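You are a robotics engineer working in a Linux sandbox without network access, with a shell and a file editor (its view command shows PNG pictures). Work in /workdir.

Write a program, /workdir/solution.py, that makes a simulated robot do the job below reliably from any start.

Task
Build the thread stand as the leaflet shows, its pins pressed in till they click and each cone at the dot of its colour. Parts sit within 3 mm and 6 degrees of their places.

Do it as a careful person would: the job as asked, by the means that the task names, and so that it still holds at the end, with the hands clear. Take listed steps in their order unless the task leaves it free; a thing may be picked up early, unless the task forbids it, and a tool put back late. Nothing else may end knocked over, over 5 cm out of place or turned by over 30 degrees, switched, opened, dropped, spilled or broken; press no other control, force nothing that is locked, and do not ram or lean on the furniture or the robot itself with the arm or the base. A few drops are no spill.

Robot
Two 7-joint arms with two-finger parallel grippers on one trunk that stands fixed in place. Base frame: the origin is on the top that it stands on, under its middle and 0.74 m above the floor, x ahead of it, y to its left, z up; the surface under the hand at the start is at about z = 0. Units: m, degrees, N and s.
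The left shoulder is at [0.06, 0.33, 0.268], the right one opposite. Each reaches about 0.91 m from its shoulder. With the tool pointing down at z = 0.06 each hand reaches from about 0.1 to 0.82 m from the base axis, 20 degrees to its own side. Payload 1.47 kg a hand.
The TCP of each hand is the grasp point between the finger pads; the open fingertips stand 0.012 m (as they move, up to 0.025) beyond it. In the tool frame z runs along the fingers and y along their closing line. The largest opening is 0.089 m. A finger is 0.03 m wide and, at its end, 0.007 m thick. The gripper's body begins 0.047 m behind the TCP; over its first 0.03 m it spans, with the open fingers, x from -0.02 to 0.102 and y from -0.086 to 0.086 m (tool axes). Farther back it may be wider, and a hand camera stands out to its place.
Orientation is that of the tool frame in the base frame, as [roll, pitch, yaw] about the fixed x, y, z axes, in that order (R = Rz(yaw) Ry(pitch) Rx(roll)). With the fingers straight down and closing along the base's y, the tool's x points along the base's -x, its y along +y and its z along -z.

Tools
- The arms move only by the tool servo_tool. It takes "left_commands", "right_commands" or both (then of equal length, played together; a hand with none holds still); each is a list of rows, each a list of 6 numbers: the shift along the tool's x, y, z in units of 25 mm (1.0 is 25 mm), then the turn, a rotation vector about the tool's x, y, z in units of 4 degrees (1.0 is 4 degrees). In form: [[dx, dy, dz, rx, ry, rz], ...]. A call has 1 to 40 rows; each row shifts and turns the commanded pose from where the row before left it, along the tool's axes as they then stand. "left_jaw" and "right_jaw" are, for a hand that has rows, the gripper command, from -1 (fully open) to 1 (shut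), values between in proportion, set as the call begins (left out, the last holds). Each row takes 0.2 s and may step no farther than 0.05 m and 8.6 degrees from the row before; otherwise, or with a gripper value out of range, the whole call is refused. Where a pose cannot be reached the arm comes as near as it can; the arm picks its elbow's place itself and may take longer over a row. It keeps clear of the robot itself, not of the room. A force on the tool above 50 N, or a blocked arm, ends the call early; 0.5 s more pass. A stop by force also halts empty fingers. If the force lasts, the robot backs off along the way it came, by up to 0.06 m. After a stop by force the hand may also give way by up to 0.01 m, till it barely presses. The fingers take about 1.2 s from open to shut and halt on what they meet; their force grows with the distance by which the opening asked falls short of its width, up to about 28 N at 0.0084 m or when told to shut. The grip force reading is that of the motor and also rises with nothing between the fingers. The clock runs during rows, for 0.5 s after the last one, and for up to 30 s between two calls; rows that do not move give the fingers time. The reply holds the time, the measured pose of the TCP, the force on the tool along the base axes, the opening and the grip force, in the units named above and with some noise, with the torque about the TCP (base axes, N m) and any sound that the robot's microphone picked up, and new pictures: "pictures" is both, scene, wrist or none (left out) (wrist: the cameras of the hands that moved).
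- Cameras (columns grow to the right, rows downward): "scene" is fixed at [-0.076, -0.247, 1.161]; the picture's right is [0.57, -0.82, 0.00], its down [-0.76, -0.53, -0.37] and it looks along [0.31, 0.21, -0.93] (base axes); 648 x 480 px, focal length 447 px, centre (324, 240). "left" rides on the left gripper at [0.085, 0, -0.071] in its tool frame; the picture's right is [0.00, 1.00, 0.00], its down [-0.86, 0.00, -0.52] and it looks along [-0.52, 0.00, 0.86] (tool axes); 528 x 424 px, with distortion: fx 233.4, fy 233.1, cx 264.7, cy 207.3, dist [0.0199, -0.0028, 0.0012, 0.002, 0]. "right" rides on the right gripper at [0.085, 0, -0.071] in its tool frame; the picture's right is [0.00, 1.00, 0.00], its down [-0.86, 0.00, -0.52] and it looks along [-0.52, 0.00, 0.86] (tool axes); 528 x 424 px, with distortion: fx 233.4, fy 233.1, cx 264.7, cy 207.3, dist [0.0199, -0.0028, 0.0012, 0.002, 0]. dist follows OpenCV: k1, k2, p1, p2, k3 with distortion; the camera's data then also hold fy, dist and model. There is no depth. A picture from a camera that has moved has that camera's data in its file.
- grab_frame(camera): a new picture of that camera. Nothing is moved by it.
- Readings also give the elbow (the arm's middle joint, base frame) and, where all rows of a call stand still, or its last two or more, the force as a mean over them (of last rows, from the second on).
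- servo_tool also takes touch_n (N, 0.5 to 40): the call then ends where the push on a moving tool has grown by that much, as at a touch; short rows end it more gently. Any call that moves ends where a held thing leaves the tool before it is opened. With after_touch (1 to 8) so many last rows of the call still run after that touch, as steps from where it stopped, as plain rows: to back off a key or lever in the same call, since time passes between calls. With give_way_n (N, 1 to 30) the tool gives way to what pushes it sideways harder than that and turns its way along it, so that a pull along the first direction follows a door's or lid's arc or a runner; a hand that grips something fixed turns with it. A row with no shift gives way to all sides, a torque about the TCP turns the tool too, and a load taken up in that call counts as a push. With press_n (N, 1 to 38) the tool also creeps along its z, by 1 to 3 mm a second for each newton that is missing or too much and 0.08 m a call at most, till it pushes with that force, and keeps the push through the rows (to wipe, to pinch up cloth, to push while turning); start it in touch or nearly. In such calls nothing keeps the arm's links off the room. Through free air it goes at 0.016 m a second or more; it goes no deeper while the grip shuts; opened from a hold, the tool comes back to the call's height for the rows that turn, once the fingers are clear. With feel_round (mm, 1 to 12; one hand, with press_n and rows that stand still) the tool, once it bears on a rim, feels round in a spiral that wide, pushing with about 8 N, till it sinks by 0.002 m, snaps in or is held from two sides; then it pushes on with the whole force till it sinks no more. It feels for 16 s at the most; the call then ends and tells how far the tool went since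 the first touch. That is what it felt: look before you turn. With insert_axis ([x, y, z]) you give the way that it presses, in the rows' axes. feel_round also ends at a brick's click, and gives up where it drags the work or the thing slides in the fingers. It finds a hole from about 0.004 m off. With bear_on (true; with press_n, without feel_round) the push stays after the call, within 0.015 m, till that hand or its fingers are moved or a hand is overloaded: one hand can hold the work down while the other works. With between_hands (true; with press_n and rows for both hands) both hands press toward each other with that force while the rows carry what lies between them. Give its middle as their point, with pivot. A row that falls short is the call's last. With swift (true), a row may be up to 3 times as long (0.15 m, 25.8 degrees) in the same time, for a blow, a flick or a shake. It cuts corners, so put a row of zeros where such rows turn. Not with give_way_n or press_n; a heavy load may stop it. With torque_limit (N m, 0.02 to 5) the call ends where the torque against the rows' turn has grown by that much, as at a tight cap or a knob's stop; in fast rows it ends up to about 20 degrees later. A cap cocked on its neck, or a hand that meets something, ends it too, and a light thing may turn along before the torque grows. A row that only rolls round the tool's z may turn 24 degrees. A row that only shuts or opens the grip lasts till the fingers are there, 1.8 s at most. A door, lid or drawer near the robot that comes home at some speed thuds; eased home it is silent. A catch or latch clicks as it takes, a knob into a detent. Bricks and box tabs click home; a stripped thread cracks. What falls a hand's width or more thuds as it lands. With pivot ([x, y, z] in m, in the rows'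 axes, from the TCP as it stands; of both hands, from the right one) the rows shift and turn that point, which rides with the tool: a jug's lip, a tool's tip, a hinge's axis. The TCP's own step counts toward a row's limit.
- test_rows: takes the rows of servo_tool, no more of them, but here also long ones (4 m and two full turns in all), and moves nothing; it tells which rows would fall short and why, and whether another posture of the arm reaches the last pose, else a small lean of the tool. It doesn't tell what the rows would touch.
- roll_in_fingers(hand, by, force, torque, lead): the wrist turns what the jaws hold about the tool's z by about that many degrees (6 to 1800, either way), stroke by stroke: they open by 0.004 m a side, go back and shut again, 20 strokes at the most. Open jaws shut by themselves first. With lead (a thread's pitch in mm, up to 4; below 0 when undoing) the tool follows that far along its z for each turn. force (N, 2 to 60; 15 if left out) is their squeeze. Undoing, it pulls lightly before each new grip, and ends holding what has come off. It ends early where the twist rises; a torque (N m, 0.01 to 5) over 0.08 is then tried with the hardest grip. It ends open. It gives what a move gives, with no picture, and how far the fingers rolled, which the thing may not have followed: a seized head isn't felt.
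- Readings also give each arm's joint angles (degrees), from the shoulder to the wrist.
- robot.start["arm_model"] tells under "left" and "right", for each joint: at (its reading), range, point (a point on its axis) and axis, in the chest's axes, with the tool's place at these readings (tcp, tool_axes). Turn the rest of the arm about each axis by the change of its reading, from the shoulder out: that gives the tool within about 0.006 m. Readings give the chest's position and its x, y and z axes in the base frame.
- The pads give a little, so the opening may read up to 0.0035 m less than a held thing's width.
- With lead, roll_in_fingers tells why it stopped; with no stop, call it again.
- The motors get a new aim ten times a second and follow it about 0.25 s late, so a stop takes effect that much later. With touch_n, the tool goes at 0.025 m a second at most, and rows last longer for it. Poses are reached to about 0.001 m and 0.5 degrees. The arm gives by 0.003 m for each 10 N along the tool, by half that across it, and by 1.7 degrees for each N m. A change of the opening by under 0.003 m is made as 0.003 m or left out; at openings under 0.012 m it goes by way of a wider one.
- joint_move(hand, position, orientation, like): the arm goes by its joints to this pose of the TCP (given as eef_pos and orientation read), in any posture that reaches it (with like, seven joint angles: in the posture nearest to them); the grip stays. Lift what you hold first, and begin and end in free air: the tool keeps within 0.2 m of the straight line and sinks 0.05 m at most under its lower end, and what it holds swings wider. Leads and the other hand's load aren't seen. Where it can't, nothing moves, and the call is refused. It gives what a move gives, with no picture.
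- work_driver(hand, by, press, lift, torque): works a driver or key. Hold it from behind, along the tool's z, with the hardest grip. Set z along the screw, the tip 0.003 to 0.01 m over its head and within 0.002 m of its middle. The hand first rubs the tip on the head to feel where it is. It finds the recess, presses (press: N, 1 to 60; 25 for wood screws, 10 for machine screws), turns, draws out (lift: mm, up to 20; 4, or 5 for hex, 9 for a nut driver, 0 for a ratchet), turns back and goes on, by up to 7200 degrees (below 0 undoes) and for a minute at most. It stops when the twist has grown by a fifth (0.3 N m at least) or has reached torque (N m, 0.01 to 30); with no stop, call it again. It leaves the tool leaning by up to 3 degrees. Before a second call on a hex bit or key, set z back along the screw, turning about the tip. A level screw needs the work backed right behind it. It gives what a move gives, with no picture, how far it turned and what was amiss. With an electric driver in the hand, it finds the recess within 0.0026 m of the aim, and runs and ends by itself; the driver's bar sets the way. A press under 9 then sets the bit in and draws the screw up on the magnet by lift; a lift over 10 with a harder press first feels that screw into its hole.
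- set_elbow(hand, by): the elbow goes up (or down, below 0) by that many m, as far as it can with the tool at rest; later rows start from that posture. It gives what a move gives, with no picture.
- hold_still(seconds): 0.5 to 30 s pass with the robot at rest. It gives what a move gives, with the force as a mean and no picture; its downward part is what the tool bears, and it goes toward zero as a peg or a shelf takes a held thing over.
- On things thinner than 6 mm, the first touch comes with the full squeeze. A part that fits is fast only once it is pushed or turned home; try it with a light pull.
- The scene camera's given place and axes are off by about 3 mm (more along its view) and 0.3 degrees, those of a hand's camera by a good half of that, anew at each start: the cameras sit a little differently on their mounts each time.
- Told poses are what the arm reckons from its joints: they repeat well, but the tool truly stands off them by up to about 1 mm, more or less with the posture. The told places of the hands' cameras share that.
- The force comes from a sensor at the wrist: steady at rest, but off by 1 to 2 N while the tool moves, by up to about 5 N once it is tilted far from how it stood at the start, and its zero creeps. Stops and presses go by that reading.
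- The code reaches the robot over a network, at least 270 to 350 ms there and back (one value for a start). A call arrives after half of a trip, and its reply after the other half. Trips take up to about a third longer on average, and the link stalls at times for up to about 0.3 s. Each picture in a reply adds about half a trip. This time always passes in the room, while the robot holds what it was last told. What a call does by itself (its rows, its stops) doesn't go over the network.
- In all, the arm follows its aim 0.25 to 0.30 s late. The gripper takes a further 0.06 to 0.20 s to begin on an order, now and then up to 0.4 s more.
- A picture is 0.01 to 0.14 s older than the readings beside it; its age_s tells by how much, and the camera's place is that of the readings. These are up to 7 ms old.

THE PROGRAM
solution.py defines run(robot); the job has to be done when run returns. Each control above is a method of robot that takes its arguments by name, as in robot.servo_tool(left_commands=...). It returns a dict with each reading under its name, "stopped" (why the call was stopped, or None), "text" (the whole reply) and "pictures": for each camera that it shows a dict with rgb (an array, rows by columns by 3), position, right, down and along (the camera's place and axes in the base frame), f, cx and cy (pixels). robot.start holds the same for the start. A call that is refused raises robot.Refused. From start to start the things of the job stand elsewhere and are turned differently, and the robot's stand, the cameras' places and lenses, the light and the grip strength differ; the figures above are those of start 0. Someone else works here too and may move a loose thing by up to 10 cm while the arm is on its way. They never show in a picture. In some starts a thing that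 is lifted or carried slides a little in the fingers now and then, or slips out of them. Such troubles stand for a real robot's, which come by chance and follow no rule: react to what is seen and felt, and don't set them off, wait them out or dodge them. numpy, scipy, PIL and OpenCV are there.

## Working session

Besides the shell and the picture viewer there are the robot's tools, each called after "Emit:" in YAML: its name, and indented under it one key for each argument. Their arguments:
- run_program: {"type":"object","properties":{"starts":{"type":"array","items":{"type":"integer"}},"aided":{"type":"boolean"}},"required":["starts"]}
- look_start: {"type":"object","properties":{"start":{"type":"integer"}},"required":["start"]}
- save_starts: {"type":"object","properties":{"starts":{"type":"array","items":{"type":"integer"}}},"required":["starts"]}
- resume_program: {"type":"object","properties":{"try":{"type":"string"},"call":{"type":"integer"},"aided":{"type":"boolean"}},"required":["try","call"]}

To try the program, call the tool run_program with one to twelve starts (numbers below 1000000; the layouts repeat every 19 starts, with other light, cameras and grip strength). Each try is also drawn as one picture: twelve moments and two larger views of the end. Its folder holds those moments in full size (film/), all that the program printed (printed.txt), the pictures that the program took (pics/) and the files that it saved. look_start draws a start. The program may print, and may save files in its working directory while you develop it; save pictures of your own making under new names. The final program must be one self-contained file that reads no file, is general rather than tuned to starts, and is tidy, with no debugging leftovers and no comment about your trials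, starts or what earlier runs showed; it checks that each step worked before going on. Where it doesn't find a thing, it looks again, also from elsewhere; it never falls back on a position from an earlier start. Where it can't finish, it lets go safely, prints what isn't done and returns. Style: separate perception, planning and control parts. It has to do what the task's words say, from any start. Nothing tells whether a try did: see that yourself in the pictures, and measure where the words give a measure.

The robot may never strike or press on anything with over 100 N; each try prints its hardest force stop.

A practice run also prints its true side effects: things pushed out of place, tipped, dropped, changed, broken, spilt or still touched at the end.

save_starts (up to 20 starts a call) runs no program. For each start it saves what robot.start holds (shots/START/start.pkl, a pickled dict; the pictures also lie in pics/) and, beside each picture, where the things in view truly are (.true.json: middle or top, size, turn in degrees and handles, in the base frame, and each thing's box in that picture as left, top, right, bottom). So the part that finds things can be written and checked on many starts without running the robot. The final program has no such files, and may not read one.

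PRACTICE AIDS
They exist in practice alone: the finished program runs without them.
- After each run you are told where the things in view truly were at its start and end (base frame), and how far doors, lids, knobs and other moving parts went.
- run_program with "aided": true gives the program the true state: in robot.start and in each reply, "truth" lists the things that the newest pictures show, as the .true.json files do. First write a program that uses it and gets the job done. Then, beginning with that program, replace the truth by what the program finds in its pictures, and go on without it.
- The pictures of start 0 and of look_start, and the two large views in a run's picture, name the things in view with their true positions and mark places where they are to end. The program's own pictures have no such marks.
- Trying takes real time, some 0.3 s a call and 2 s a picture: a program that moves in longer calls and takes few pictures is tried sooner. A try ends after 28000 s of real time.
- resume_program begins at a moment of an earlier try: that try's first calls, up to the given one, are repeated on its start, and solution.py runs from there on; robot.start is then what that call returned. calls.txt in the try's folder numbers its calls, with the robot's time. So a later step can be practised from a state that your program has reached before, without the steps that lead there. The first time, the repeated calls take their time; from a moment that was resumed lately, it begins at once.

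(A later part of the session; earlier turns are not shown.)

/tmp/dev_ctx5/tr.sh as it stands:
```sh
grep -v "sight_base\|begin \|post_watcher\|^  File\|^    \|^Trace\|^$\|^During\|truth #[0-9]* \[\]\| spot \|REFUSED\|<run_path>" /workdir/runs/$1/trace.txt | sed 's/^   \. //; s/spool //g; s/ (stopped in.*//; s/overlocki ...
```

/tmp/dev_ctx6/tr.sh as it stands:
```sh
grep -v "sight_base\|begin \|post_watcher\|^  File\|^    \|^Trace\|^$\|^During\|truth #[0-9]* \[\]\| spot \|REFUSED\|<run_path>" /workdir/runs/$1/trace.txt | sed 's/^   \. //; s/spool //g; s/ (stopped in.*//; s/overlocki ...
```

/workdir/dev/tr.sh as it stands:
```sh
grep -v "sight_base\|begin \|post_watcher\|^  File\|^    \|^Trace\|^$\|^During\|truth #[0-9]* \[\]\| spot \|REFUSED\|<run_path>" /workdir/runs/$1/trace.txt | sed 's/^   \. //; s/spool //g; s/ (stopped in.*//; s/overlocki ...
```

```bash
cd /workdir/dev; cat p6_survey.py p3d_scene.py
```

```text
# =====================================================================================
# The job: looking around
# =====================================================================================

SEARCH_PATCHES = {PIN_BOARD: ((0.22, 0.05), (0.48, 0.58)), CONE_BOARD: ((0.22, -0.62), (0.48, -0.1)),
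                  BASE: ((0.12, -0.32), (0.48, 0.28))}
SCANS = {PIN_BOARD: ((PAD, HOLDER), ((-0.03, 0), (0.05, 0.15), (0.05, -0.05))),
         CONE_BOARD: ((CONE, GUIDE), ((-0.11, -0.1), (-0.11, 0.12), (0.04, 0)))}


class NotFound(Stuck):
    """The whole table has been searched in vain."""


class Survey:
    """Finds out where things are, at the start and whenever one is not where it was."""

    def __init__(self, crew):
        self.crew, self.scene = crew, crew.scene
        self.lost = []
        self.missed, self.false_leads = [], []

    def take_stock(self):
        crew, scene = self.crew, self.scene
        wall = (crew.arms[0].spheres() @ vec(0, 1, 0, 1)).max() + 0.012
        crew.unseen = [block((0.2, -1, 0), (1, 1, 0.22)), block((0.52, -1, 0), (1, 1, 0.29)),
                       block((-2, wall, -1), (2, 2, 2))]
        views = [crew.view(arm) for arm in crew.arms if arm.hand in arm.readings["pictures"]]
        for kind, (low, high) in SEARCH_PATCHES.items():
            self.find_fixture(kind, vec(*low), vec(*high), views)
            scene.furnish()
            crew.unseen = crew.unseen[:1]
        crew.unseen = [block((0.1, -1, 0), (1, 1, 0.12))]
        for arm in crew.arms:
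            self.calibrate(arm)
        for board, (kinds, offsets) in SCANS.items():
            middle = scene.fixtures[board].pose.p
            views = crew.views_of(middle, offsets)
            if views:
                scene.adjust_board(views, board)
                scene.furnish()
                for kind in kinds:
                    scene.spot(views, kind, middle - vec(0.07, 0, 0), 0.33)
        for board, (kinds, _) in SCANS.items():
            for kind in kinds:
                self.hunt(kind, scene.fixtures[board].pose.p, lambda: scene.missing(kind) <= 0)
        crew.unseen = []

    def find_fixture(self, kind, low, high, views):
        """Looks for the base or a board in the views so far, then from more places over its patch."""
        if self.scene.spot_fixture(views, kind, low, high):
            return
        middle = vec(*(low + high) / 2, 0)
        for offset in ((0, 0), (0, -0.12), (0, 0.12), (-0.08, 0), (0.06, -0.06), (0.06, 0.06)):
            for view in self.crew.views_of(middle, [offset], 0.45):
                views.append(view)
                if self.scene.spot_fixture([view], kind, low, high):
                    return
        raise Stuck(f"the {kind.name} is nowhere to be seen")

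    def calibrate(self, arm):
        """Learns how the hand's camera sits on its mount by looking at the base from all sides."""
        scene = self.scene
        for _ in range(3):
            yaw, middle = np.degrees(scene.base.yaw), scene.base @ vec(0, -0.03, PLATE_TOP)
            views = [self.crew.look_at(arm, middle, distance, [yaw + side + k for k in (-20, 0, 20)], (lean, 15))
                     for side, lean, distance in ((0, 28, 0.25), (90, 0, 0.27), (180, 28, 0.25), (270, 0, 0.27))]
            views = [view for view in views if view]
            mount, fit = fit_mount(views, DOT_EDGES + BOSS_HOLES, scene.base)
            if len(views) > 1 and fit.support >= 0.72:
                arm.mount = mount
                scene.move_fixture(BASE, fit.pose)
                tint = scene.read_dots(views)
                if scene.dot_hues:
                    arm.tint = tint
                    return
            self.find_anew(BASE)
        raise Stuck(f"the {arm.hand} camera does not make out the base's dots")

    def note_gone(self, thing):
        """A part is not where it was; if it stood in a slot, its board may have been moved."""
        thing.support = 0.0
        self.lost.append((thing.kind, thing.middle))
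        if thing.rest == IN_SLOT:
            self.lost.append((SLOTS[thing.kind][0], thing.middle))

    def note_missed(self, thing):
        """The fingers have not found a part; a lying rod that they miss twice in one place is a false lead."""
        if any(thing.is_like(other) for other in self.missed):
            self.false_leads.append(thing)
        self.missed.append(thing)
        self.note_gone(thing)

    def note_dropped(self, thing):
        self.scene.note_dropped(thing)
        self.lost.append((thing.kind, thing.middle))

    def find(self, kind, hue, near):
        """The parts of a kind and hue, nearest to a point first. If none is known, the table is searched twice."""
        self.look_for_lost()
        for least in (SURE, DOUBTFUL):
            self.hunt(kind, near, lambda: self.scene.at_hand(kind, hue), least=least)
            if not self.scene.at_hand(kind, hue):
                self.false_leads = []
        things = self.scene.at_hand(kind, hue)
        if not things:
            raise NotFound(f"no {kind.name} is to be seen")
        return sorted(things, key=lambda thing: norm(thing.middle - near))

    def look_for_lost(self):
        while self.lost:
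            kind, point = self.lost.pop()
            if kind in self.scene.fixtures:
                self.find_anew(kind)
            else:
                self.hunt(kind, point, lambda: self.scene.missing(kind) <= 0, 0.3)
                self.scene.forget_unsure(kind)

    def find_anew(self, kind):
        middle = self.scene.fixtures[kind].pose.p
        self.find_fixture(kind, middle[:2] - 0.16, middle[:2] + 0.16, [])
        views = [] if kind is BASE else self.views_across(middle)
        if views:
            self.scene.adjust_board(views, kind)

    def views_across(self, point):
        """Two views of a point from opposite sides."""
        offset = (rot_z(self.crew.random.uniform(0, np.pi)) @ EX)[:2] * 0.07
        return self.crew.views_of(point, (offset, -offset), 0.3)

    def hunt(self, kind, point, found, reach=1.0, least=SURE):
        """Searches the table for parts of a kind, outwards from a point, until found() holds.

        Hints of a lying rod are followed up if they have the `least` support."""
        board, point = self.scene.fixtures[PIN_BOARD].pose.p, point * vec(1, 1, 0)
        grid = [board + vec(x, y, 0) for x in (-0.24, -0.06, 0.12) for y in np.arange(0.16, -1.0, -0.18)]
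        spots = [spot for spot in grid if norm(spot - point) < reach]
        for spot in [point] + sorted(spots, key=lambda spot: norm(spot - point)):
            if found():
                return
            views = self.views_across(spot)
            if views:
                self.scene.spot(views, kind, spot, 0.2)
            if kind in SLOTS and not found():
                hints = [hint for view in views for hint in self.scene.hints(view, kind, spot, 0.2)]
                for hint in sorted(hints, key=lambda hint: -hint.support):
                    if hint.support >= least and not found() and not any(map(hint.is_like, self.false_leads)):
                        self.examine(hint)

    def examine(self, hint):
        """Looks from several sides at what may be a lying rod, until it proves to be one or a false lead."""
        heading, views = np.degrees(frame_of(hint).yaw), []
        for side in (65, 245, 115, 295):
            view = self.crew.view_of(hint.middle, 0.26, heading + side + vec(-20, 0, 20), (5, 15))
            views += [view] if view else []
            if view and len(views) > 1 and self.scene.confirm(views, hint):
                return
        self.false_leads.append(hint)


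# =====================================================================================
# Perception: what stands where
# =====================================================================================

SURE, DOUBTFUL = 0.55, 0.35  # support above which a thing is taken as found, and below which as gone


def levelled(pose, z=0.0):
    return Pose((*pose.p[:2], z), rot_z(pose.yaw))


def overlap(thing, solids):
    """How deep the core of a thing lies in any of the solids."""
    core = thing.pose @ thing.kind.hull[:, :3]
    return max((-(solid.distance(core) - 0.5 * thing.kind.hull[:, 3]).min() for solid in solids), default=-1.0)


class Scene:
    """The base, the two boards, the loose parts and the parts built so far (these in the base's frame)."""

    def __init__(self):
        self.fixtures = {}
        self.furniture = []
        self.loose = []
        self.built = []
        self.dot_hues = []

    @property
    def base(self):
        return self.fixtures[BASE].pose

    def in_place(self, thing):
        return thing.placed(self.base) if thing in self.built else thing

    def at_station(self, x):
        return [thing for thing in self.built if abs(thing.pose.p[0] - x) < 0.02]

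    def is_built(self, kind, x):
        return any(thing.kind is kind for thing in self.at_station(x))

    def solids(self, *left_out):
        """The solids of all loose and built parts."""
        return [solid for thing in self.loose + self.built if thing not in left_out
                for solid in self.in_place(thing).solids]

    def covers(self, *left_out):
        """The solids of the parts whose places are sure."""
        return self.solids(*left_out, *[thing for thing in self.loose if thing.support < DOUBTFUL])

    def screens(self, *left_out):
        """What may hide a part: the other parts, the furniture, and what stands up from the base and the boards."""
        raised = [solid for thing in self.fixtures.values() for solid in thing.solids[1:]]
        return self.covers(*left_out) + self.furniture + raised

    def supports(self):
        return [TABLE] + [solid for thing in self.fixtures.values() for solid in thing.solids]

    def level_at(self, point, margin=0.0):
        """Height of the table, board or base plate under a point."""
        plates, foot = [thing.solids[0] for thing in self.fixtures.values()], vec(*point[:2], 0.004)[None]
        return max([2 * plate.half[2] for plate in plates if plate.distance(foot) <= margin], default=0.0)

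    def levels_under(self, thing):
        return sorted({self.level_at(point, 0.004) for point in thing.pose @ thing.kind.hull[:, :3]})

    def is_on_table(self, points, border=0.0):
        """Which points lie over the table, that far inside its near and right edges."""
        right = self.fixtures[PIN_BOARD].pose.p[1] - TABLE_WIDTH_FROM_PIN_BOARD
        return (points[..., 0] > 0.02 + border) & (points[..., 1] > right + border)

    def room_at(self, points, level=BOARD_TOP):
        """How far points are from anything that stands up from a level."""
        solids = self.solids() + self.furniture + COLUMNS + HEAD_POST + self.supports()
        tall = [solid for solid in solids if solid.pose.p[2] + np.abs(solid.pose.R[2]) @ solid.half > level + 0.003]
        return np.min([solid.distance(points) for solid in tall], 0)

    def open_spots(self, kind, near, count=6):
        """Level places, nearest to a point first, with room for a part and for a hand around it."""
        grid = np.array([(x, y, 0.03) for x in np.arange(0.18, 0.5, 0.03) for y in np.arange(-0.6, 0.6, 0.03)])
        grid = grid[self.is_on_table(grid, 0.14)]
        boards = [self.fixtures[board].solids[0] for board in (PIN_BOARD, CONE_BOARD)]
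        edge = np.min([np.abs(replace(board, half=board.half + EZ).distance(grid)) for board in boards], 0)
        costs = (np.linalg.norm((grid - near)[:, :2], axis=1) + 50 * np.maximum(kind.half_length - edge, 0)
                 + 10 * np.maximum(kind.half_length + 0.07 - self.room_at(grid), 0))
        spots = []
        for spot in grid[np.argsort(costs)]:
            if len(spots) < count and all(norm((spot - other)[:2]) > 0.08 for other in spots):
                spots.append(vec(*spot[:2], self.level_at(spot)))
        return spots

    @contextlib.contextmanager
    def without(self, things):
        """The scene as it would be with some loose parts taken away."""
        loose, self.loose = self.loose, [thing for thing in self.loose if thing not in things]
        try:
            yield
        finally:
            self.loose = loose

    def missing(self, kind):
        """How many parts of a kind are neither built in nor known to lie somewhere."""
        return NEEDED[kind] - sum(t.kind is kind for t in self.built) - len(self.at_hand(kind))

    def at_hand(self, kind, hue=None):
        return [t for t in self.loose if t.kind is kind and t.support >= DOUBTFUL and hue in (None, t.hue)]

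    # ---- base and boards

    def spot_fixture(self, views, kind, low, high):
        """Searches a patch of the table for the base or a board."""
        found = [refit([view], thing, 2 * kind.cell, 0.004, self.covers())
                 for view in views for thing in candidates([view], kind, "standing", low, high, 6)]
        found = [thing for thing in found if thing.seen >= 0.6 * len(kind.outline)]
        best = max(found, key=lambda thing: thing.support, default=None)
        if best is None or best.support < (0.8 if kind is BASE else 0.62):
            return False
        self.move_fixture(kind, best.pose)
        return True

    def furnish(self):
        """Places the walls, the leaflet and the tub, which stand around the pin board."""
        self.furniture = [solid.moved(Pose(self.fixtures[PIN_BOARD].pose.p)) for solid in AROUND_PIN_BOARD]

    def move_fixture(self, kind, pose):
        """Notes a new place of the base or a board; what stands in a board's slots goes along."""
        pose, before = levelled(pose), self.fixtures.get(kind)
        for part, (board, slots) in SLOTS.items():
            if board is kind and before is None:
                self.loose += [Thing(part, pose @ slot, IN_SLOT, 1.0) for slot in slots]
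            elif board is kind:
                for thing in self.loose:
                    if thing.kind is part and thing.rest == IN_SLOT:
                        thing.pose = pose @ before.pose.inv() @ thing.pose
        self.fixtures[kind] = Thing(kind, pose)

    def adjust_board(self, views, kind):
        board = self.fixtures[kind]
        fits = [refit(views, replace(board, pose=board.pose.shifted(start[:3])), 0.006, 0.001, self.covers())
                for start in shifts(0.011)]
        best = max(fits, key=lambda fit: fit.support)
        if best.support >= SURE:
            self.move_fixture(kind, best.pose)

    def sight_base(self, views, screens=()):
        """The base as these views show it from its known place."""
        return refit(views, self.fixtures[BASE], 0.002, 0.001, self.covers() + list(screens),
                     BASE.outline + BOSS_HOLES)

    def anchor(self, view, base, screens=()):
        """Shifts a view's camera so that it sees the base at a given pose; tells whether the base was clear in it."""
        seen = self.sight_base([view], screens)
        view.pose = base @ seen.pose.inv() @ view.pose
        return seen.seen >= 40 and seen.support >= SURE

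    def read_dots(self, views):
        """Notes the hues of the dots, and returns the camera's tint, which the pale plate gives away."""
        tint = np.median(colours_of(views, PLATE_FACE, self.base), 0) / PLATE_COLOUR
        hues = [hue_of(colours_of(views, dot, self.base) / tint, 0.1) for dot in DOTS]
        if None not in hues:
            self.dot_hues = hues
        return tint

    # ---- built parts

    def sight_top(self, views, mast, base):
        """How far the top of the built mast, which has some play, stands aside of the base's middle."""
        thing = mast.placed(base)
        fit = fit_outline(views, MAST.outline, thing.pose, vec(0.0003, 0.0003, 0.0005, 0.02, 0.02, 0),
                          thing.pose, (4, 2, 1.5), self.covers(mast))
        if fit.support >= SURE and fit.seen >= 10:
            mast.pose = base.inv() @ fit.pose
        return base.R @ (mast.pose @ vec(0, 0, MAST.height) * vec(1, 1, 0))

    def sight_built(self, views, thing):
        """A part that has just been let go, as the views show it: in its seat, or stuck above it."""
        placed = thing.placed(self.base)
        base = self.sight_base(views, placed.solids)
        base = base.pose if base.support >= DOUBTFUL else self.base
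        placed, starts = thing.placed(base), [vec(0, 0, rise, 0, 0, 0) for rise in (0, 0.006, 0.012)]
        seen = refit_widely(views, placed, Pose(placed.middle), vec(0.002, 0.002, 0.003, 0.03, 0.03, 0.02), starts,
                            self.covers(*self.at_station(thing.pose.p[0])))
        return seen.placed(base.inv())

    # ---- loose parts

    def _dot_hue_of(self, views, cone):
        hue = hue_of(colours_of(views, THREAD, cone.pose), 0.3)
        if hue is not None:
            nearest = min(self.dot_hues, key=lambda dot: hue_gap(dot, hue))
            if hue_gap(nearest, hue) < 30:
                return nearest
        return None

    def note_dropped(self, thing):
        """A part that has left a hand may stand right below, until it has been seen somewhere."""
        lowest = (thing.pose @ np.outer([0, thing.kind.height], EZ))[:, 2].min()
        self.loose.append(Thing(thing.kind, thing.pose.raised(self.level_at(thing.middle) - lowest), DROPPED))

    def forget_unsure(self, kind):
        self.loose = [thing for thing in self.loose if thing.kind is not kind or thing.support >= DOUBTFUL]

    def sight_loose(self, views, thing, shift, screens):
        """A loose part as the views show it near its known place."""
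        if thing.rest in thing.kind.rests:
            return self._borne(refit(views, thing, shift, 0.001, screens, tilt=0.02))
        if thing.rest == IN_BASE:
            play = vec(0.001, 0.001, 0.003, 0.06, 0.06, 0)
            return refit_widely(views, thing, Pose(thing.pose.p + 0.008 * EZ), play, tilts(0.1), screens)
        return refit_widely(views, thing, frame_of(thing), play_of(thing, 0.001, 0.0005, 0.005), shifts(0.005), screens)

    def _borne(self, thing):
        """A resting part, raised as far as it seems to be sunk in what bears it."""
        flat = laid_flat(thing, self.level_at(thing.middle))
        return replace(thing, pose=thing.pose.raised(max(flat.middle[2] - thing.middle[2], 0)))

    def _settled(self, views, thing, screens):
        """A resting part lies flat, unless it clearly leans on an edge or on another part."""
        levels = self.levels_under(thing)
        if len(levels) > 1 or levels == [PLATE_TOP]:
            play = play_of(thing, 0.002, 0.004, 0.1)
            thing = refit_widely(views, thing, frame_of(thing), play, tilts(0.13, 0.005), screens)
        flat = refit(views, laid_flat(thing, self.level_at(thing.middle)), 0.001, screens=screens)
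        return self._borne(likeliest(flat, [thing], 0.08))

    def _upright_rods(self, kind):
        """A pin or mast in each place where one may stand: in a hole, or the mast about where it was dropped."""
        board, slots = SLOTS[kind]
        rods = [Thing(kind, self.fixtures[board].pose @ slot, IN_SLOT) for slot in slots]
        if kind is PIN:
            return rods + [Thing(kind, self.base @ Pose((x, 0, z)), IN_BASE)
                           for x in STATIONS if not self.at_station(x) for z in (0.021, 0.026)]
        dropped = [levelled(thing.pose, thing.pose.p[2]) for thing in self.loose
                   if thing.kind is kind and thing.rest == DROPPED and thing.pose.axis[2] > 0.9]
        return rods + [Thing(kind, pose.shifted(start[:3]), DROPPED) for pose in dropped for start in shifts(0.012)]

    def spot(self, views, kind, centre, radius):
        """Searches the table around a point for parts of a kind, but for lying rods, and keeps the best of all known."""
        if kind in SLOTS:
            guesses = [thing for thing in self._upright_rods(kind) if norm((thing.middle - centre)[:2]) < radius]
        else:
            guesses = [replace(thing, pose=thing.pose.raised(self.level_at(thing.middle))) for rest in kind.rests
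                       for thing in candidates(views, kind, rest, centre[:2] - radius, centre[:2] + radius, 8)]
        screens = self.screens(*[thing for thing in self.loose if thing.kind is kind])
        found = []
        for guess in guesses:
            thing = self.sight_loose(views, guess, 2 * kind.cell, screens)
            if thing.rest in kind.rests:
                thing = self._settled(views, thing, screens)
            if kind is CONE:
                thing.hue = self._dot_hue_of(views, thing)
            if thing.support >= SURE and thing.seen >= 0.25 * len(kind.outline) and (
                    kind is not CONE or thing.hue is not None):
                found.append(thing)
        self._keep_best(kind, found)

    def hints(self, view, kind, centre, radius):
        """What one view shows around a point that may be a lying rod of a kind, the likeliest first."""
        screens = self.screens()
        walls = self.furniture + HEAD_POST + COLUMNS
        hints = []
        for rod in sorted((lying_pins if kind is PIN else lying_masts)(view, centre, radius), key=lambda t: -t.support):
            core = rod.pose @ kind.hull[:, :3]
            if (rod.support >= DOUBTFUL and np.abs(rod.middle - centre)[:2].max() < radius
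                    and self.is_on_table(rod.middle) and not any(rod.is_like(hint) for hint in hints)
                    and np.median(np.min([wall.distance(core) for wall in walls], 0)) > 0.002
                    and hidden_by(screens, view.pose.p, core).mean() < 0.6):
                hints.append(rod)
        return hints

    def _rods_behind(self, sightings):
        """Where a rod may lie by several (view, rod) sightings: where two cross, or where one meets a level."""
        for view, rod in sightings:
            for level in (0, BOARD_TOP, PLATE_TOP):
                lowered = slid_to_level(view, rod, level)
                if level <= self.level_at(lowered.middle) + 0.001:
                    yield lowered
        yield from filter(None, map(crossed, itertools.combinations(sightings, 2)))

    def confirm(self, views, hint):
        """Notes a lying rod if close views from several sides agree on one about a hint; tells whether they do."""
        kind, screens = hint.kind, self.screens() + self.fixtures[BASE].solids[:1]
        sightings = [(view, rod) for view in views for rod in self.hints(view, kind, hint.middle, 0.04)[:2]]
        rods = [refit(views, rod, 0.003, 0.003, screens, tilt=0.05) for rod in self._rods_behind(sightings)]
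        fits = [self._borne(refit(views, way, 0.002, 0.002, screens, tilt=0.03))
                for rod in sorted(rods, key=weight_of)[-3:] for way in ways_to_lie(self._borne(rod))]
        fits = [less_run_on(views, fit, screens) for fit in fits if overlap(fit, self.supports()) < 0.001]
        if not fits:
            return False
        best = self._settled(views, max(fits, key=weight_of), screens)
        if less_run_on(views, best, screens).support < 0.5 or not shows_both_sides(views, best, screens):
            return False
        self._keep_best(kind, [best])
        return best in self.loose

    def _keep_best(self, kind, found):
        built = [thing for thing in self.built if thing.kind is kind]
        others = [thing for thing in self.loose if thing.kind is not kind]
        taken = self.furniture + HEAD_POST + COLUMNS + self.solids(*self.loose)
        kept = []
        for thing in sorted(found + [t for t in self.loose if t.kind is kind], key=lambda t: -t.support):
            rivals = kept + [t for t in others if t.support > thing.support]
            if (len(kept) + len(built) < NEEDED[kind]
                    and overlap(thing, taken + [solid for t in rivals for solid in t.solids]) < 0
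                    and (thing.hue is None or thing.hue not in [t.hue for t in kept + built])):
                kept.append(thing)
        self.loose = others + kept

    def check(self, view, but):
        """The loose parts, but for one, that the view should show and does not."""
        gone = []
        for thing in self.loose:
            if (thing is not but and thing.kind not in SLOTS and thing.support >= DOUBTFUL
                    and norm(thing.middle - view.pose.p) < 0.35 and view.shows(thing.middle[None], border=25)):
                seen = refit([view], thing, 0.003, 0.001, self.screens(thing))
                if seen.seen >= 0.3 * len(thing.kind.outline) and seen.support < 0.25:
                    gone.append(thing)
        return gone
```

```bash
cd /workdir; sh dev/tr.sh 021_start119 200 | head -110
```

```text
#0 spot_fixture pin board [334.7 265.4   0. ]
#0 spot_fixture cone board False
#2 spot_fixture cone board [ 362.1 -404.2    0. ]
#2 spot_fixture base [267.7 -37.1   0. ]
#13 fit_mount 4 views [ 0.2 -1.4 -1.5] [-3.5 -0.5  0.6] s0.96 base [270.4 -37.8   0.5]
#25 fit_mount 4 views [0.1 1.  0.1] [-0.2  1.1  1.1] s0.96 base [270.4 -37.9   0.7]
#31 adjust_board pin board [334.7 265.4   0. ]
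#37 adjust_board cone board [ 363.9 -404.5    0. ]
#39 sight pin/in [475.8 163.9  57.8] s0.41/32 d [ 6.3 -0.7  0.3] up1.00
#40 sight pin/in [475.2 163.3  57.6] s0.35/64 d [-0.6 -0.6 -0.2] up1.00
#41 feel_to 5N left -0.7 z 0.0724 F[0.1, 0.1, 0.3] w0.0275
#41 take pin/in [473.8 162.2  57.7] s0.38/30 d [-1.4 -1.1  0.1]
#44 feel_to 20N left 0.1 z 0.1330 F[0.3, 0.1, 0.0] w0.0269
pin 1: the fingers did not close on the pin
#45 feel_to 20N left -0.0 z 0.1531 F[0.5, -0.3, -0.2] w0.0269
#47 sight pin/in [479.8 163.3  57.5] s0.40/32 d [ 4.6 -0.  -0. ] up1.00
#48 sight pin/in [479.5 163.1  57.5] s0.38/64 d [-0.4 -0.2 -0. ] up1.00
#49 feel_to 5N left 56.7 z 0.1297 F[0.4, -0.1, 0.0] w0.0269
#51 feel_to 20N left -0.3 z 0.1900 F[0.2, -0.1, -0.2] w0.0269
pin 1: the fingers met something on their way to the pin
#53 sight pin/in [487.7 162.2  57.5] s0.52/42 d [ 8.2 -0.9  0. ] up1.00
#54 sight pin/in [488.  162.2  57.6] s0.45/88 d [0.3 0.  0.1] up1.00
#55 feel_to 5N left -0.1 z 0.0730 F[1.4, -0.2, 0.5] w0.0273
#55 take pin/in [487.6 165.9  57.7] s0.49/38 d [-0.4  3.7  0.1]
#56 close_on left w0.0088 g25.3 lean 0 hold [ 0.  0. 52.] play 0.018
#59 feel_to 5N left 12.0 z 0.0813 F[0.3, 0.2, 0.6] w0.0088
#60 feel_to 20N left 0.2 z 0.2011 F[0.3, -0.1, -0.6] w0.0088
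#60 gauge hold [-0.  0. 52.]
#72 refit_held pin d[ 0.8  0.2 -0.5] r[-0.8 -1.  -0. ] foot[-0.8  0.5  0.5] s0.72/131
#75 feel_to 5N left 8.9 z 0.0876 F[0.3, -1.1, -3.4] w0.0088
#76 feel_round the left tool went since the first touch: [-0.0002, 0.0005, -0.0039] | heard: snap | stopped in row 3 (left hand): it sank and bears again, or is held from
#79 sight_built pin 2v d[ 2.9  3.1 -7.5] tilt 2.3 s0.67/106
pin 1: done
#83 sight pin/in [471.  231.7  57.4] s0.42/32 d [ 1.3  0.1 -0.1] up1.00
pin 2: a felt pad is not where it was
#93 sight pin/in [469.  232.9  57.6] s0.54/32 d [-1.9  1.2  0.2] up1.00
pin 2: a cone holder is not where it was
#99 sight pin/in [475.4 233.3  57.8] s0.45/32 d [6.4 0.4 0.2] up1.00
pin 2: a felt pad is not where it was
#105 sight pin/in [475.2 232.3  58. ] s0.37/32 d [-0.3 -1.   0.1] up1.00
#106 sight pin/in [475.7 232.6  57.8] s0.44/64 d [ 0.5  0.3 -0.2] up1.00
#107 feel_to 5N left -0.4 z 0.0729 F[0.4, -0.5, 0.0] w0.0269
#107 take pin/in [476.3 233.8  57.6] s0.37/31 d [ 0.6  1.2 -0.2]
#108 close_on left w0.0088 g25.9 lean 0 hold [ 0.  0. 52.] play 0.018
#111 feel_to 5N left 12.2 z 0.0813 F[0.7, 0.4, 1.0] w0.0088
#112 feel_to 20N left -0.1 z 0.2014 F[0.4, -0.2, -0.6] w0.0088
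#112 gauge hold [ 0.   0.  52.2]
#122 refit_held pin d[ 5.8 -0.4 -0.1] r[ 0.5  6.6 -0. ] foot[7.7 8.9 0.5] s0.60/140
#125 feel_to 5N left 10.7 z 0.0906 F[0.3, 0.1, -2.1] w0.0088
#126 feel_round the left tool went since the first touch: [-0.0013, -0.0009, -0.0056] | heard: snap | stopped in row 3 (left hand): it sank and bears again, or is held from
#129 sight_built pin 2v d[-0.3  0.3  0.8] tilt 0.8 s0.77/102
pin 2: done
#131 sight pin/in [474.9 298.5  57.5] s0.44/32 d [ 5.2 -0.2  0. ] up1.00
pin 3: a cone holder is not where it was
#132 feel_to 20N left -0.2 z 0.1506 F[0.0, -0.6, 0.0] w0.0888
#138 sight pin/in [479.  298.5  57.4] s0.49/32 d [ 4.1  0.1 -0.1] up1.00
#139 sight pin/in [479.  298.7  57.4] s0.47/64 d [-0.   0.1 -0. ] up1.00
pin 3: a felt pad is not where it was
#140 feel_to 20N left -0.3 z 0.1682 F[0.3, -0.2, -0.1] w0.0273
#146 sight pin/in [480.7 297.7  57.8] s0.51/32 d [ 1.7 -1.   0.3] up1.00
#147 sight pin/in [480.7 297.6  57.7] s0.54/64 d [ 0.  -0.  -0.1] up1.00
#148 feel_to 5N left -0.2 z 0.0730 F[0.4, 0.3, 0.0] w0.0273
#148 take pin/in [481.4 296.7  57.6] s0.44/30 d [ 0.7 -0.9 -0. ]
#149 close_on left w0.0088 g26.3 lean 0 hold [ 0.  0. 52.] play 0.018
#152 feel_to 5N left 12.4 z 0.0815 F[0.0, 0.0, 0.5] w0.0088
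#153 feel_to 20N left 0.2 z 0.2013 F[0.1, -0.2, -0.6] w0.0088
#153 gauge hold [ 0.   0.  52.4]
#163 refit_held pin d[-2.4 -0.3 -0.2] r[ 0.5 -2.2  0. ] foot[-4.3 -1.1  0.3] s0.72/99
#166 feel_to 5N left 8.5 z 0.0878 F[0.8, -0.9, -3.1] w0.0088
#167 feel_to 14N left 21.7 z 0.0827 F[1.5, -0.2, -7.9] w0.0088 click
#170 sight_built pin 2v d[-1.6 -0.1 -0.2] tilt 1.1 s0.86/102
pin 3: done
#172 sight pin/in [473.2 371.6  57.4] s0.54/32 d [ 3.4  5.9 -0.1] up1.00
#173 sight pin/in [473.5 372.   57.6] s0.53/64 d [0.4 0.4 0.1] up1.00
#174 feel_to 5N left 55.6 z 0.1287 F[0.3, 0.0, 0.1] w0.0269
#176 feel_to 20N left -0.7 z 0.1894 F[0.3, -0.1, -0.3] w0.0269
pin 4: the fingers met something on their way to the pin
#177 feel_to 20N left 0.7 z 0.1493 F[0.2, 0.1, 0.2] w0.0888
#179 sight pin/in [474.6 370.5  57.7] s0.33/32 d [ 1.1 -1.5  0.1] up1.00
pin 4: a pin is not where it was
#179 spot_fixture pin board False
#181 spot_fixture pin board [343.7 269.7   0. ]
#185 adjust_board pin board [343.9 269.7   0. ]
#191 sight pin/in [479.4 364.7  57.6] s0.91/32 d [-1.  -0.3  0.1] up1.00
#192 sight pin/in [479.3 364.8  57.8] s0.91/64 d [-0.1  0.   0.2] up1.00
#193 feel_to 5N left -1.1 z 0.0722 F[0.7, -0.3, 0.1] w0.0269
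#193 take pin/in [479.6 364.4  58.1] s0.92/28 d [ 0.3 -0.4  0.3]
#194 close_on left w0.0088 g25.9 lean 0 hold [ 0.  0. 52.] play 0.018
#197 feel_to 5N left 12.2 z 0.0803 F[-0.1, 0.0, 1.3] w0.0088
#198 feel_to 20N left -0.9 z 0.2012 F[0.1, -0.6, 0.1] w0.0088
#198 gauge hold [-0.   0.  52.2]
#209 refit_held pin d[ 2.7  1.1 -0.4] r[ 0.3  1.5 -0. ] foot[ 0.4 -4.2  0.4] s0.74/120
#212 feel_to 5N left 9.2 z 0.0872 F[1.2, -1.2, -3.3] w0.0088
#213 feel_round the left tool went since the first touch: [0.0012, 0.0015, -0.0052] | heard: snap | stopped in row 3 (left hand): it sank and bears again, or is held from
#216 sight_built pin 2v d[1.6 0.9 0.2] tilt 2.6 s0.81/103
pin 4: done
#223 sight felt pad/st [232.9 218.3  13.5] s0.13/41 d [-0.4  1.   0.1] up1.00
felt pad 1: a cone holder is not where it was
#224 feel_to 20N left -0.6 z 0.1516 F[-0.5, 0.6, -0.3] w0.0888
#236 sight felt pad/st [221.9 219.3  13.7] s0.93/42 d [-0.2 -0.5  0.7] up1.00
#237 sight felt pad/st [221.7 219.4  14.4] s0.88/84 d [-0.1  0.   0.6] up1.00
#238 feel_to 5N left 1.0 z 0.0349 F[0.2, 0.1, 0.5] w0.072
#238 take felt pad/st [221.7 219.4  14. ] s0.67/42 d [-0.   0.  -0.4]
#239 close_on left w0.0496 g3.1 lean 0 hold [0. 0. 4.] play 0.018
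#251 refit_held felt pad d[-0.3 -0.3  1.1] r[ 1.3 -0.6  0. ] foot[ 0.  -0.5 -1.1] s0.54/186
#254 feel_to 5N left -0.2 z 0.1317 F[-0.2, -0.1, -0.1] w0.0491
#255 feel_to 5N left -0.8 z 0.0701 F[0.2, 0.1, 0.1] w0.0491
#258 sight_built felt pad 2v d[-1.2  0.2  1. ] tilt 1.3 s0.76/84
felt pad 1: done
#260 sight felt pad/st [309.9 216.   13.6] s0.94/41 d [-7.  -4.   0.5] up1.00
```

```bash
cd /workdir; ls runs/021_start119 runs/021_start119/* | head -40; ls runs | tail -20; cat dev/rp.py; cat dev/trace.py
```

```text
runs/021_start119/calls.txt
runs/021_start119/film.png
runs/021_start119/log.pkl
runs/021_start119/printed.txt
runs/021_start119/solution.py
runs/021_start119/trace.txt

runs/021_start119:
calls.txt
film
film.png
log.pkl
pics
printed.txt
solution.py
trace.txt

runs/021_start119/film:
00_0s.png
01_45s.png
02_101s.png
03_148s.png
04_221s.png
05_311s.png
06_487s.png
07_671s.png
08_831s.png
09_974s.png
10_1198s.png
11_1353s.png

runs/021_start119/pics:
000_left.json
000_left.png
000_right.json
000_right.png
000_scene.json
000_scene.png
002_right.json
002_right.png
020_start104
020_start105
020_start106
020_start107
020_start108
020_start109
020_start110
020_start111
021_start112
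021_start113
021_start114
021_start115
021_start116
021_start117
021_start118
021_start119
021_start120
021_start121
021_start122
021_start123
"""offline helpers: from rp import *"""
import sys,pickle,time,json,glob,os,re; sys.path.insert(0,'/workdir/dev')
import final
from final import *
from mont import mont,lab
np.set_printoptions(suppress=True,linewidth=170,precision=2)
class Run:
    class Refused(Exception): pass
    def __init__(s,name):
        s.dir=glob.glob(f'/workdir/runs/{name}*')[0] if not os.path.isdir(f'/workdir/runs/{name}') else f'/workdir/runs/{name}'
        s.log=pickle.load(open(s.dir+'/log.pkl','rb')); s.i=0; s.stop=10**9
        files=sorted(glob.glob(s.dir+'/pics/*.png'),key=lambda f:int(os.path.basename(f).split('_')[0])); s.files={}
        for cam in ('left','right','scene'):
            F=[f for f in files if f.endswith(cam+'.png')]
            N=[i for i,(n,k,r) in enumerate(s.log) if isinstance(r,dict) and cam in r['pictures']]
            s.files.update({(i,cam):f for i,f in zip(N,F)})
        s.start=s.reply(0); s.text=open(s.dir+('/trace.txt' if os.path.exists(s.dir+'/trace.txt') else '/printed.txt')).read()
        s.mounts={}
        for n,p,r in re.findall(r'#(\d+) fit_mount \d views \[([^\]]*)\] \[([^\]]*)\]',s.text):
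            s.mounts[list(s.log[int(n)][2]['pictures'])[0]]=Pose(np.array(p.split(),float)/1e3,rot_of(np.array(r.split(),float)/1e3))
    def reply(s,i):
        r=dict(s.log[i][2]); r['pictures']={c:dict(p,rgb=cv2.imread(s.files[i,c])[...,::-1]) for c,p in r['pictures'].items()}; return r
    def shots(s,a=0,b=10**9): return [i for (i,c) in sorted(s.files) if a<=i<=b and c!='scene']
    def crew(s,i):
        class R: start=s.reply(i)
        return Crew(R,Scene())
    def view(s,i,cam=None):
        c=s.crew(i); P=c.arms[0].readings['pictures']; cam=cam or list(P)[0]
        a=c.arms[cam=="right"]; a.mount=s.mounts.get(cam); return c.view(a)
    def truth(s,i):
        T=s.log[i][2].get('truth') or []
        return T.get('things',T) if isinstance(T,dict) else T
    def _next(s,n,k):
        s.i+=1
        if s.i>s.stop or s.i>=len(s.log): raise StopIteration
        assert s.log[s.i][0]==n,(s.i,n,s.log[s.i][0])
        if isinstance(s.log[s.i][2],str): raise s.Refused(s.log[s.i][2])
        return s.reply(s.i)
    def servo_tool(s,**k): return s._next('servo_tool',k)
    def joint_move(s,**k): return s._next('joint_move',k)
    def builder(s,stop):
        """replay up to call `stop`; returns the Builder"""
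        s.i=0; s.stop=stop; B=[]; init=Builder.__init__
        def i2(b,r): init(b,r); B.append(b)
        Builder.__init__=i2
        import io,contextlib
        try:
            with contextlib.redirect_stdout(io.StringIO()): run(s)
        except StopIteration: pass
        except RuntimeError: pass
        Builder.__init__=init
        return B[0]
def show(v,items=(),c=None,r=(100,90),sc=3,gam=0.75):
    c=v.project(items[0][1].p if c is None else c) if (items or c is not None) else vec(264,212)
    c=np.clip(c,r,np.array([v.width,v.height])-r).astype(int); o=c-r
    im=cv2.resize(v.rgb[o[1]:o[1]+2*r[1],o[0]:o[0]+2*r[0],::-1],None,fx=sc,fy=sc,interpolation=cv2.INTER_CUBIC)
    im=np.ascontiguousarray((255*(np.clip(im,0,255)/255)**gam).astype(np.uint8))
    for ol,pose,col in items:
        P,_,_,vis=ol.seen_from(pose.inv()@v.pose.p); W=pose@P; vis=vis&v.shows(W)
        for uv in v.project(W[vis]): cv2.circle(im,tuple((((uv-o+0.5)*sc-0.5)*8).round().astype(int).tolist()),8,col,-1,cv2.LINE_AA,3)
    return im
def full(R,i,sc=1): 
    p=list(R.reply(i)['pictures'].values())[0]['rgb'][...,::-1]
    return lab(cv2.resize(p,None,fx=sc,fy=sc,interpolation=cv2.INTER_AREA),i)
np.set_printoptions(suppress=True,linewidth=160,precision=1)
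def _wrap(owner,name,show):
    f=getattr(owner,name) if not isinstance(owner,dict) else owner[name]
    def g(*a,**k):
        r=f(*a,**k)
        try:
            m=show(r,*a,**k)
            if m: print('   .',_now(),name,m)
        except Exception as e: print('   . show',name,repr(e))
        return r
    if isinstance(owner,dict): owner[name]=g
    else: setattr(owner,name,g)
_R=[None]
_init=_Rec.__init__
def _i(s,r): _init(s,r); _R[0]=s
_Rec.__init__=_i
def _now(): return f'#{len(_R[0].log)-1}'
def _true(name,p,r=0.04):
    T=[e[2] for e in _R[0].log if isinstance(e[2],dict)][-1].get('truth') or []; T=T.get('things',T) if isinstance(T,dict) else T
    T=[t for t in T if t['name'].endswith(name) and norm(p-t['centre'])<r]
    return min(T,key=lambda t:norm(p-t['centre'])) if T else None
def _tt(t):
    T=_true(t.kind.name,t.middle); return f" TRUE{(T['centre']-t.middle)*1e3} t{T['tilt']}" if T else ''
def _t(t): return f'{t.kind.name}/{t.rest[:2]} {t.middle*1e3} s{t.support:.2f}/{t.seen}'
_wrap(globals(),'fit_mount',lambda r,v,*a: f'{len(v)} views {r[0].p*1e3} {rotvec_of(r[0].R)*1e3} s{r[1].support:.2f} base {r[1].pose.p*1e3}')
_wrap(Scene,'spot',lambda r,s,v,kind,*a: '; '.join(_t(t) for t in s.loose if t.kind is kind))
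_wrap(Scene,'spot_fixture',lambda r,s,v,kind,*a: f'{kind.name} {r and s.fixtures[kind].pose.p*1e3}')
_wrap(Scene,'sight_base',lambda r,s,*a: f'{(s.base.inv()@r.pose.p)*1e3} s{r.support:.2f}/{r.seen}')
_wrap(Scene,'sight_top',lambda r,s,*a: f'{r*1e3}')
_wrap(Scene,'sight_built',lambda r,s,v,t: f'{t.kind.name} {len(v)}v d{(r.middle-t.middle)*1e3} tilt {angle_between(r.pose.axis,EZ):.1f} s{r.support:.2f}/{r.seen}'+_tt(t.placed(s.base)))
_wrap(Arm,'feel_to',lambda r,a,t,f,*x,**k: f'{f}N left {r*1e3:.1f} z {a.pose.p[2]:.4f} F{a.readings[a.hand+"_force"]} w{a.opening}'+' click'*a.heard_click)
_wrap(Arm,'feel_round',lambda r,a,*x: ' | '.join(l[:70] for l in a.readings['text'].splitlines() if 'since' in l or l.startswith(('stopped','heard'))))
_wrap(Handler,'close_on',lambda r,b,a,t,g: f'{a.hand} w{a.opening} g{a.readings[a.hand+"_grip_force"]} lean {g.lean:.0f} hold {np.array(g.hold.point)*1e3} play {g.play}')
_wrap(Handler,'hand_over',lambda r,b,a: f'{a.hand} {r}')
_wrap(Handler,'put_down',lambda r,b,a: f'{b.survey.lost[-1][1]*1e3}')
_wrap(Crew,'post_watcher',lambda r,c,a,p,*x: f'{(r.pose@CAMERA_AT-p)*1e3 if r else None}')
_wrap(Crew,'begin',lambda r,c,a,s,*x: f'{a.hand} cost {s.cost:.1f} q{np.degrees(a.q).round()}')
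def _held(r,v,t,fr,*a):
    d=fr.inv()@r.pose@t.pose.inv()@fr
    return f'{t.kind.name} d{d.p*1e3} r{np.degrees(rotvec_of(d.R))} foot{(r.pose.p-t.pose.p)*1e3} s{r.support:.2f}/{r.seen}'+_tt(r)
_wrap(globals(),'refit_held',_held)
_refit=refit
def refit(views,thing,*a,**k):
    import sys
    r=_refit(views,thing,*a,**k); n=sys._getframe(1).f_code.co_name
    if n in ('take',): print('   .',_now(),n,_t(r),'d',(r.middle-thing.middle)*1e3)
    return r
_sl=Scene.sight_loose
def _sl2(s,v,t,*a):
    import sys
    r=_sl(s,v,t,*a)
    if sys._getframe(1).f_code.co_name=='sight': print('   .',_now(),'sight',_t(r),'d',(r.middle-t.middle)*1e3,f'up{r.pose.axis[2]:.2f}'+_tt(r))
    return r
Scene.sight_loose=_sl2
_wrap(Scene,'confirm',lambda r,s,v,h: len(v)>1 and f'{len(v)}v hint {_t(h)} -> '+(_t(s.loose[-1] if s.loose[-1].rest in h.kind.rests else max([t for t in s.loose if t.kind is h.kind and t.rest in h.kind.rests],key=lambda t:t.support)) if r else 'no'))
_wrap(Builder,'gauge',lambda r,b,a,s: f'hold {np.array(a.grip.hold.point)*1e3}')
_wrap(Handler,'shove',lambda r,b,t: _t(t))
_wrap(Scene,'adjust_board',lambda r,s,v,k: f'{k.name} {s.fixtures[k].pose.p*1e3}')
_wrap(Builder,'has_fallen_into_place',lambda r,*a: r and 'yes')
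```

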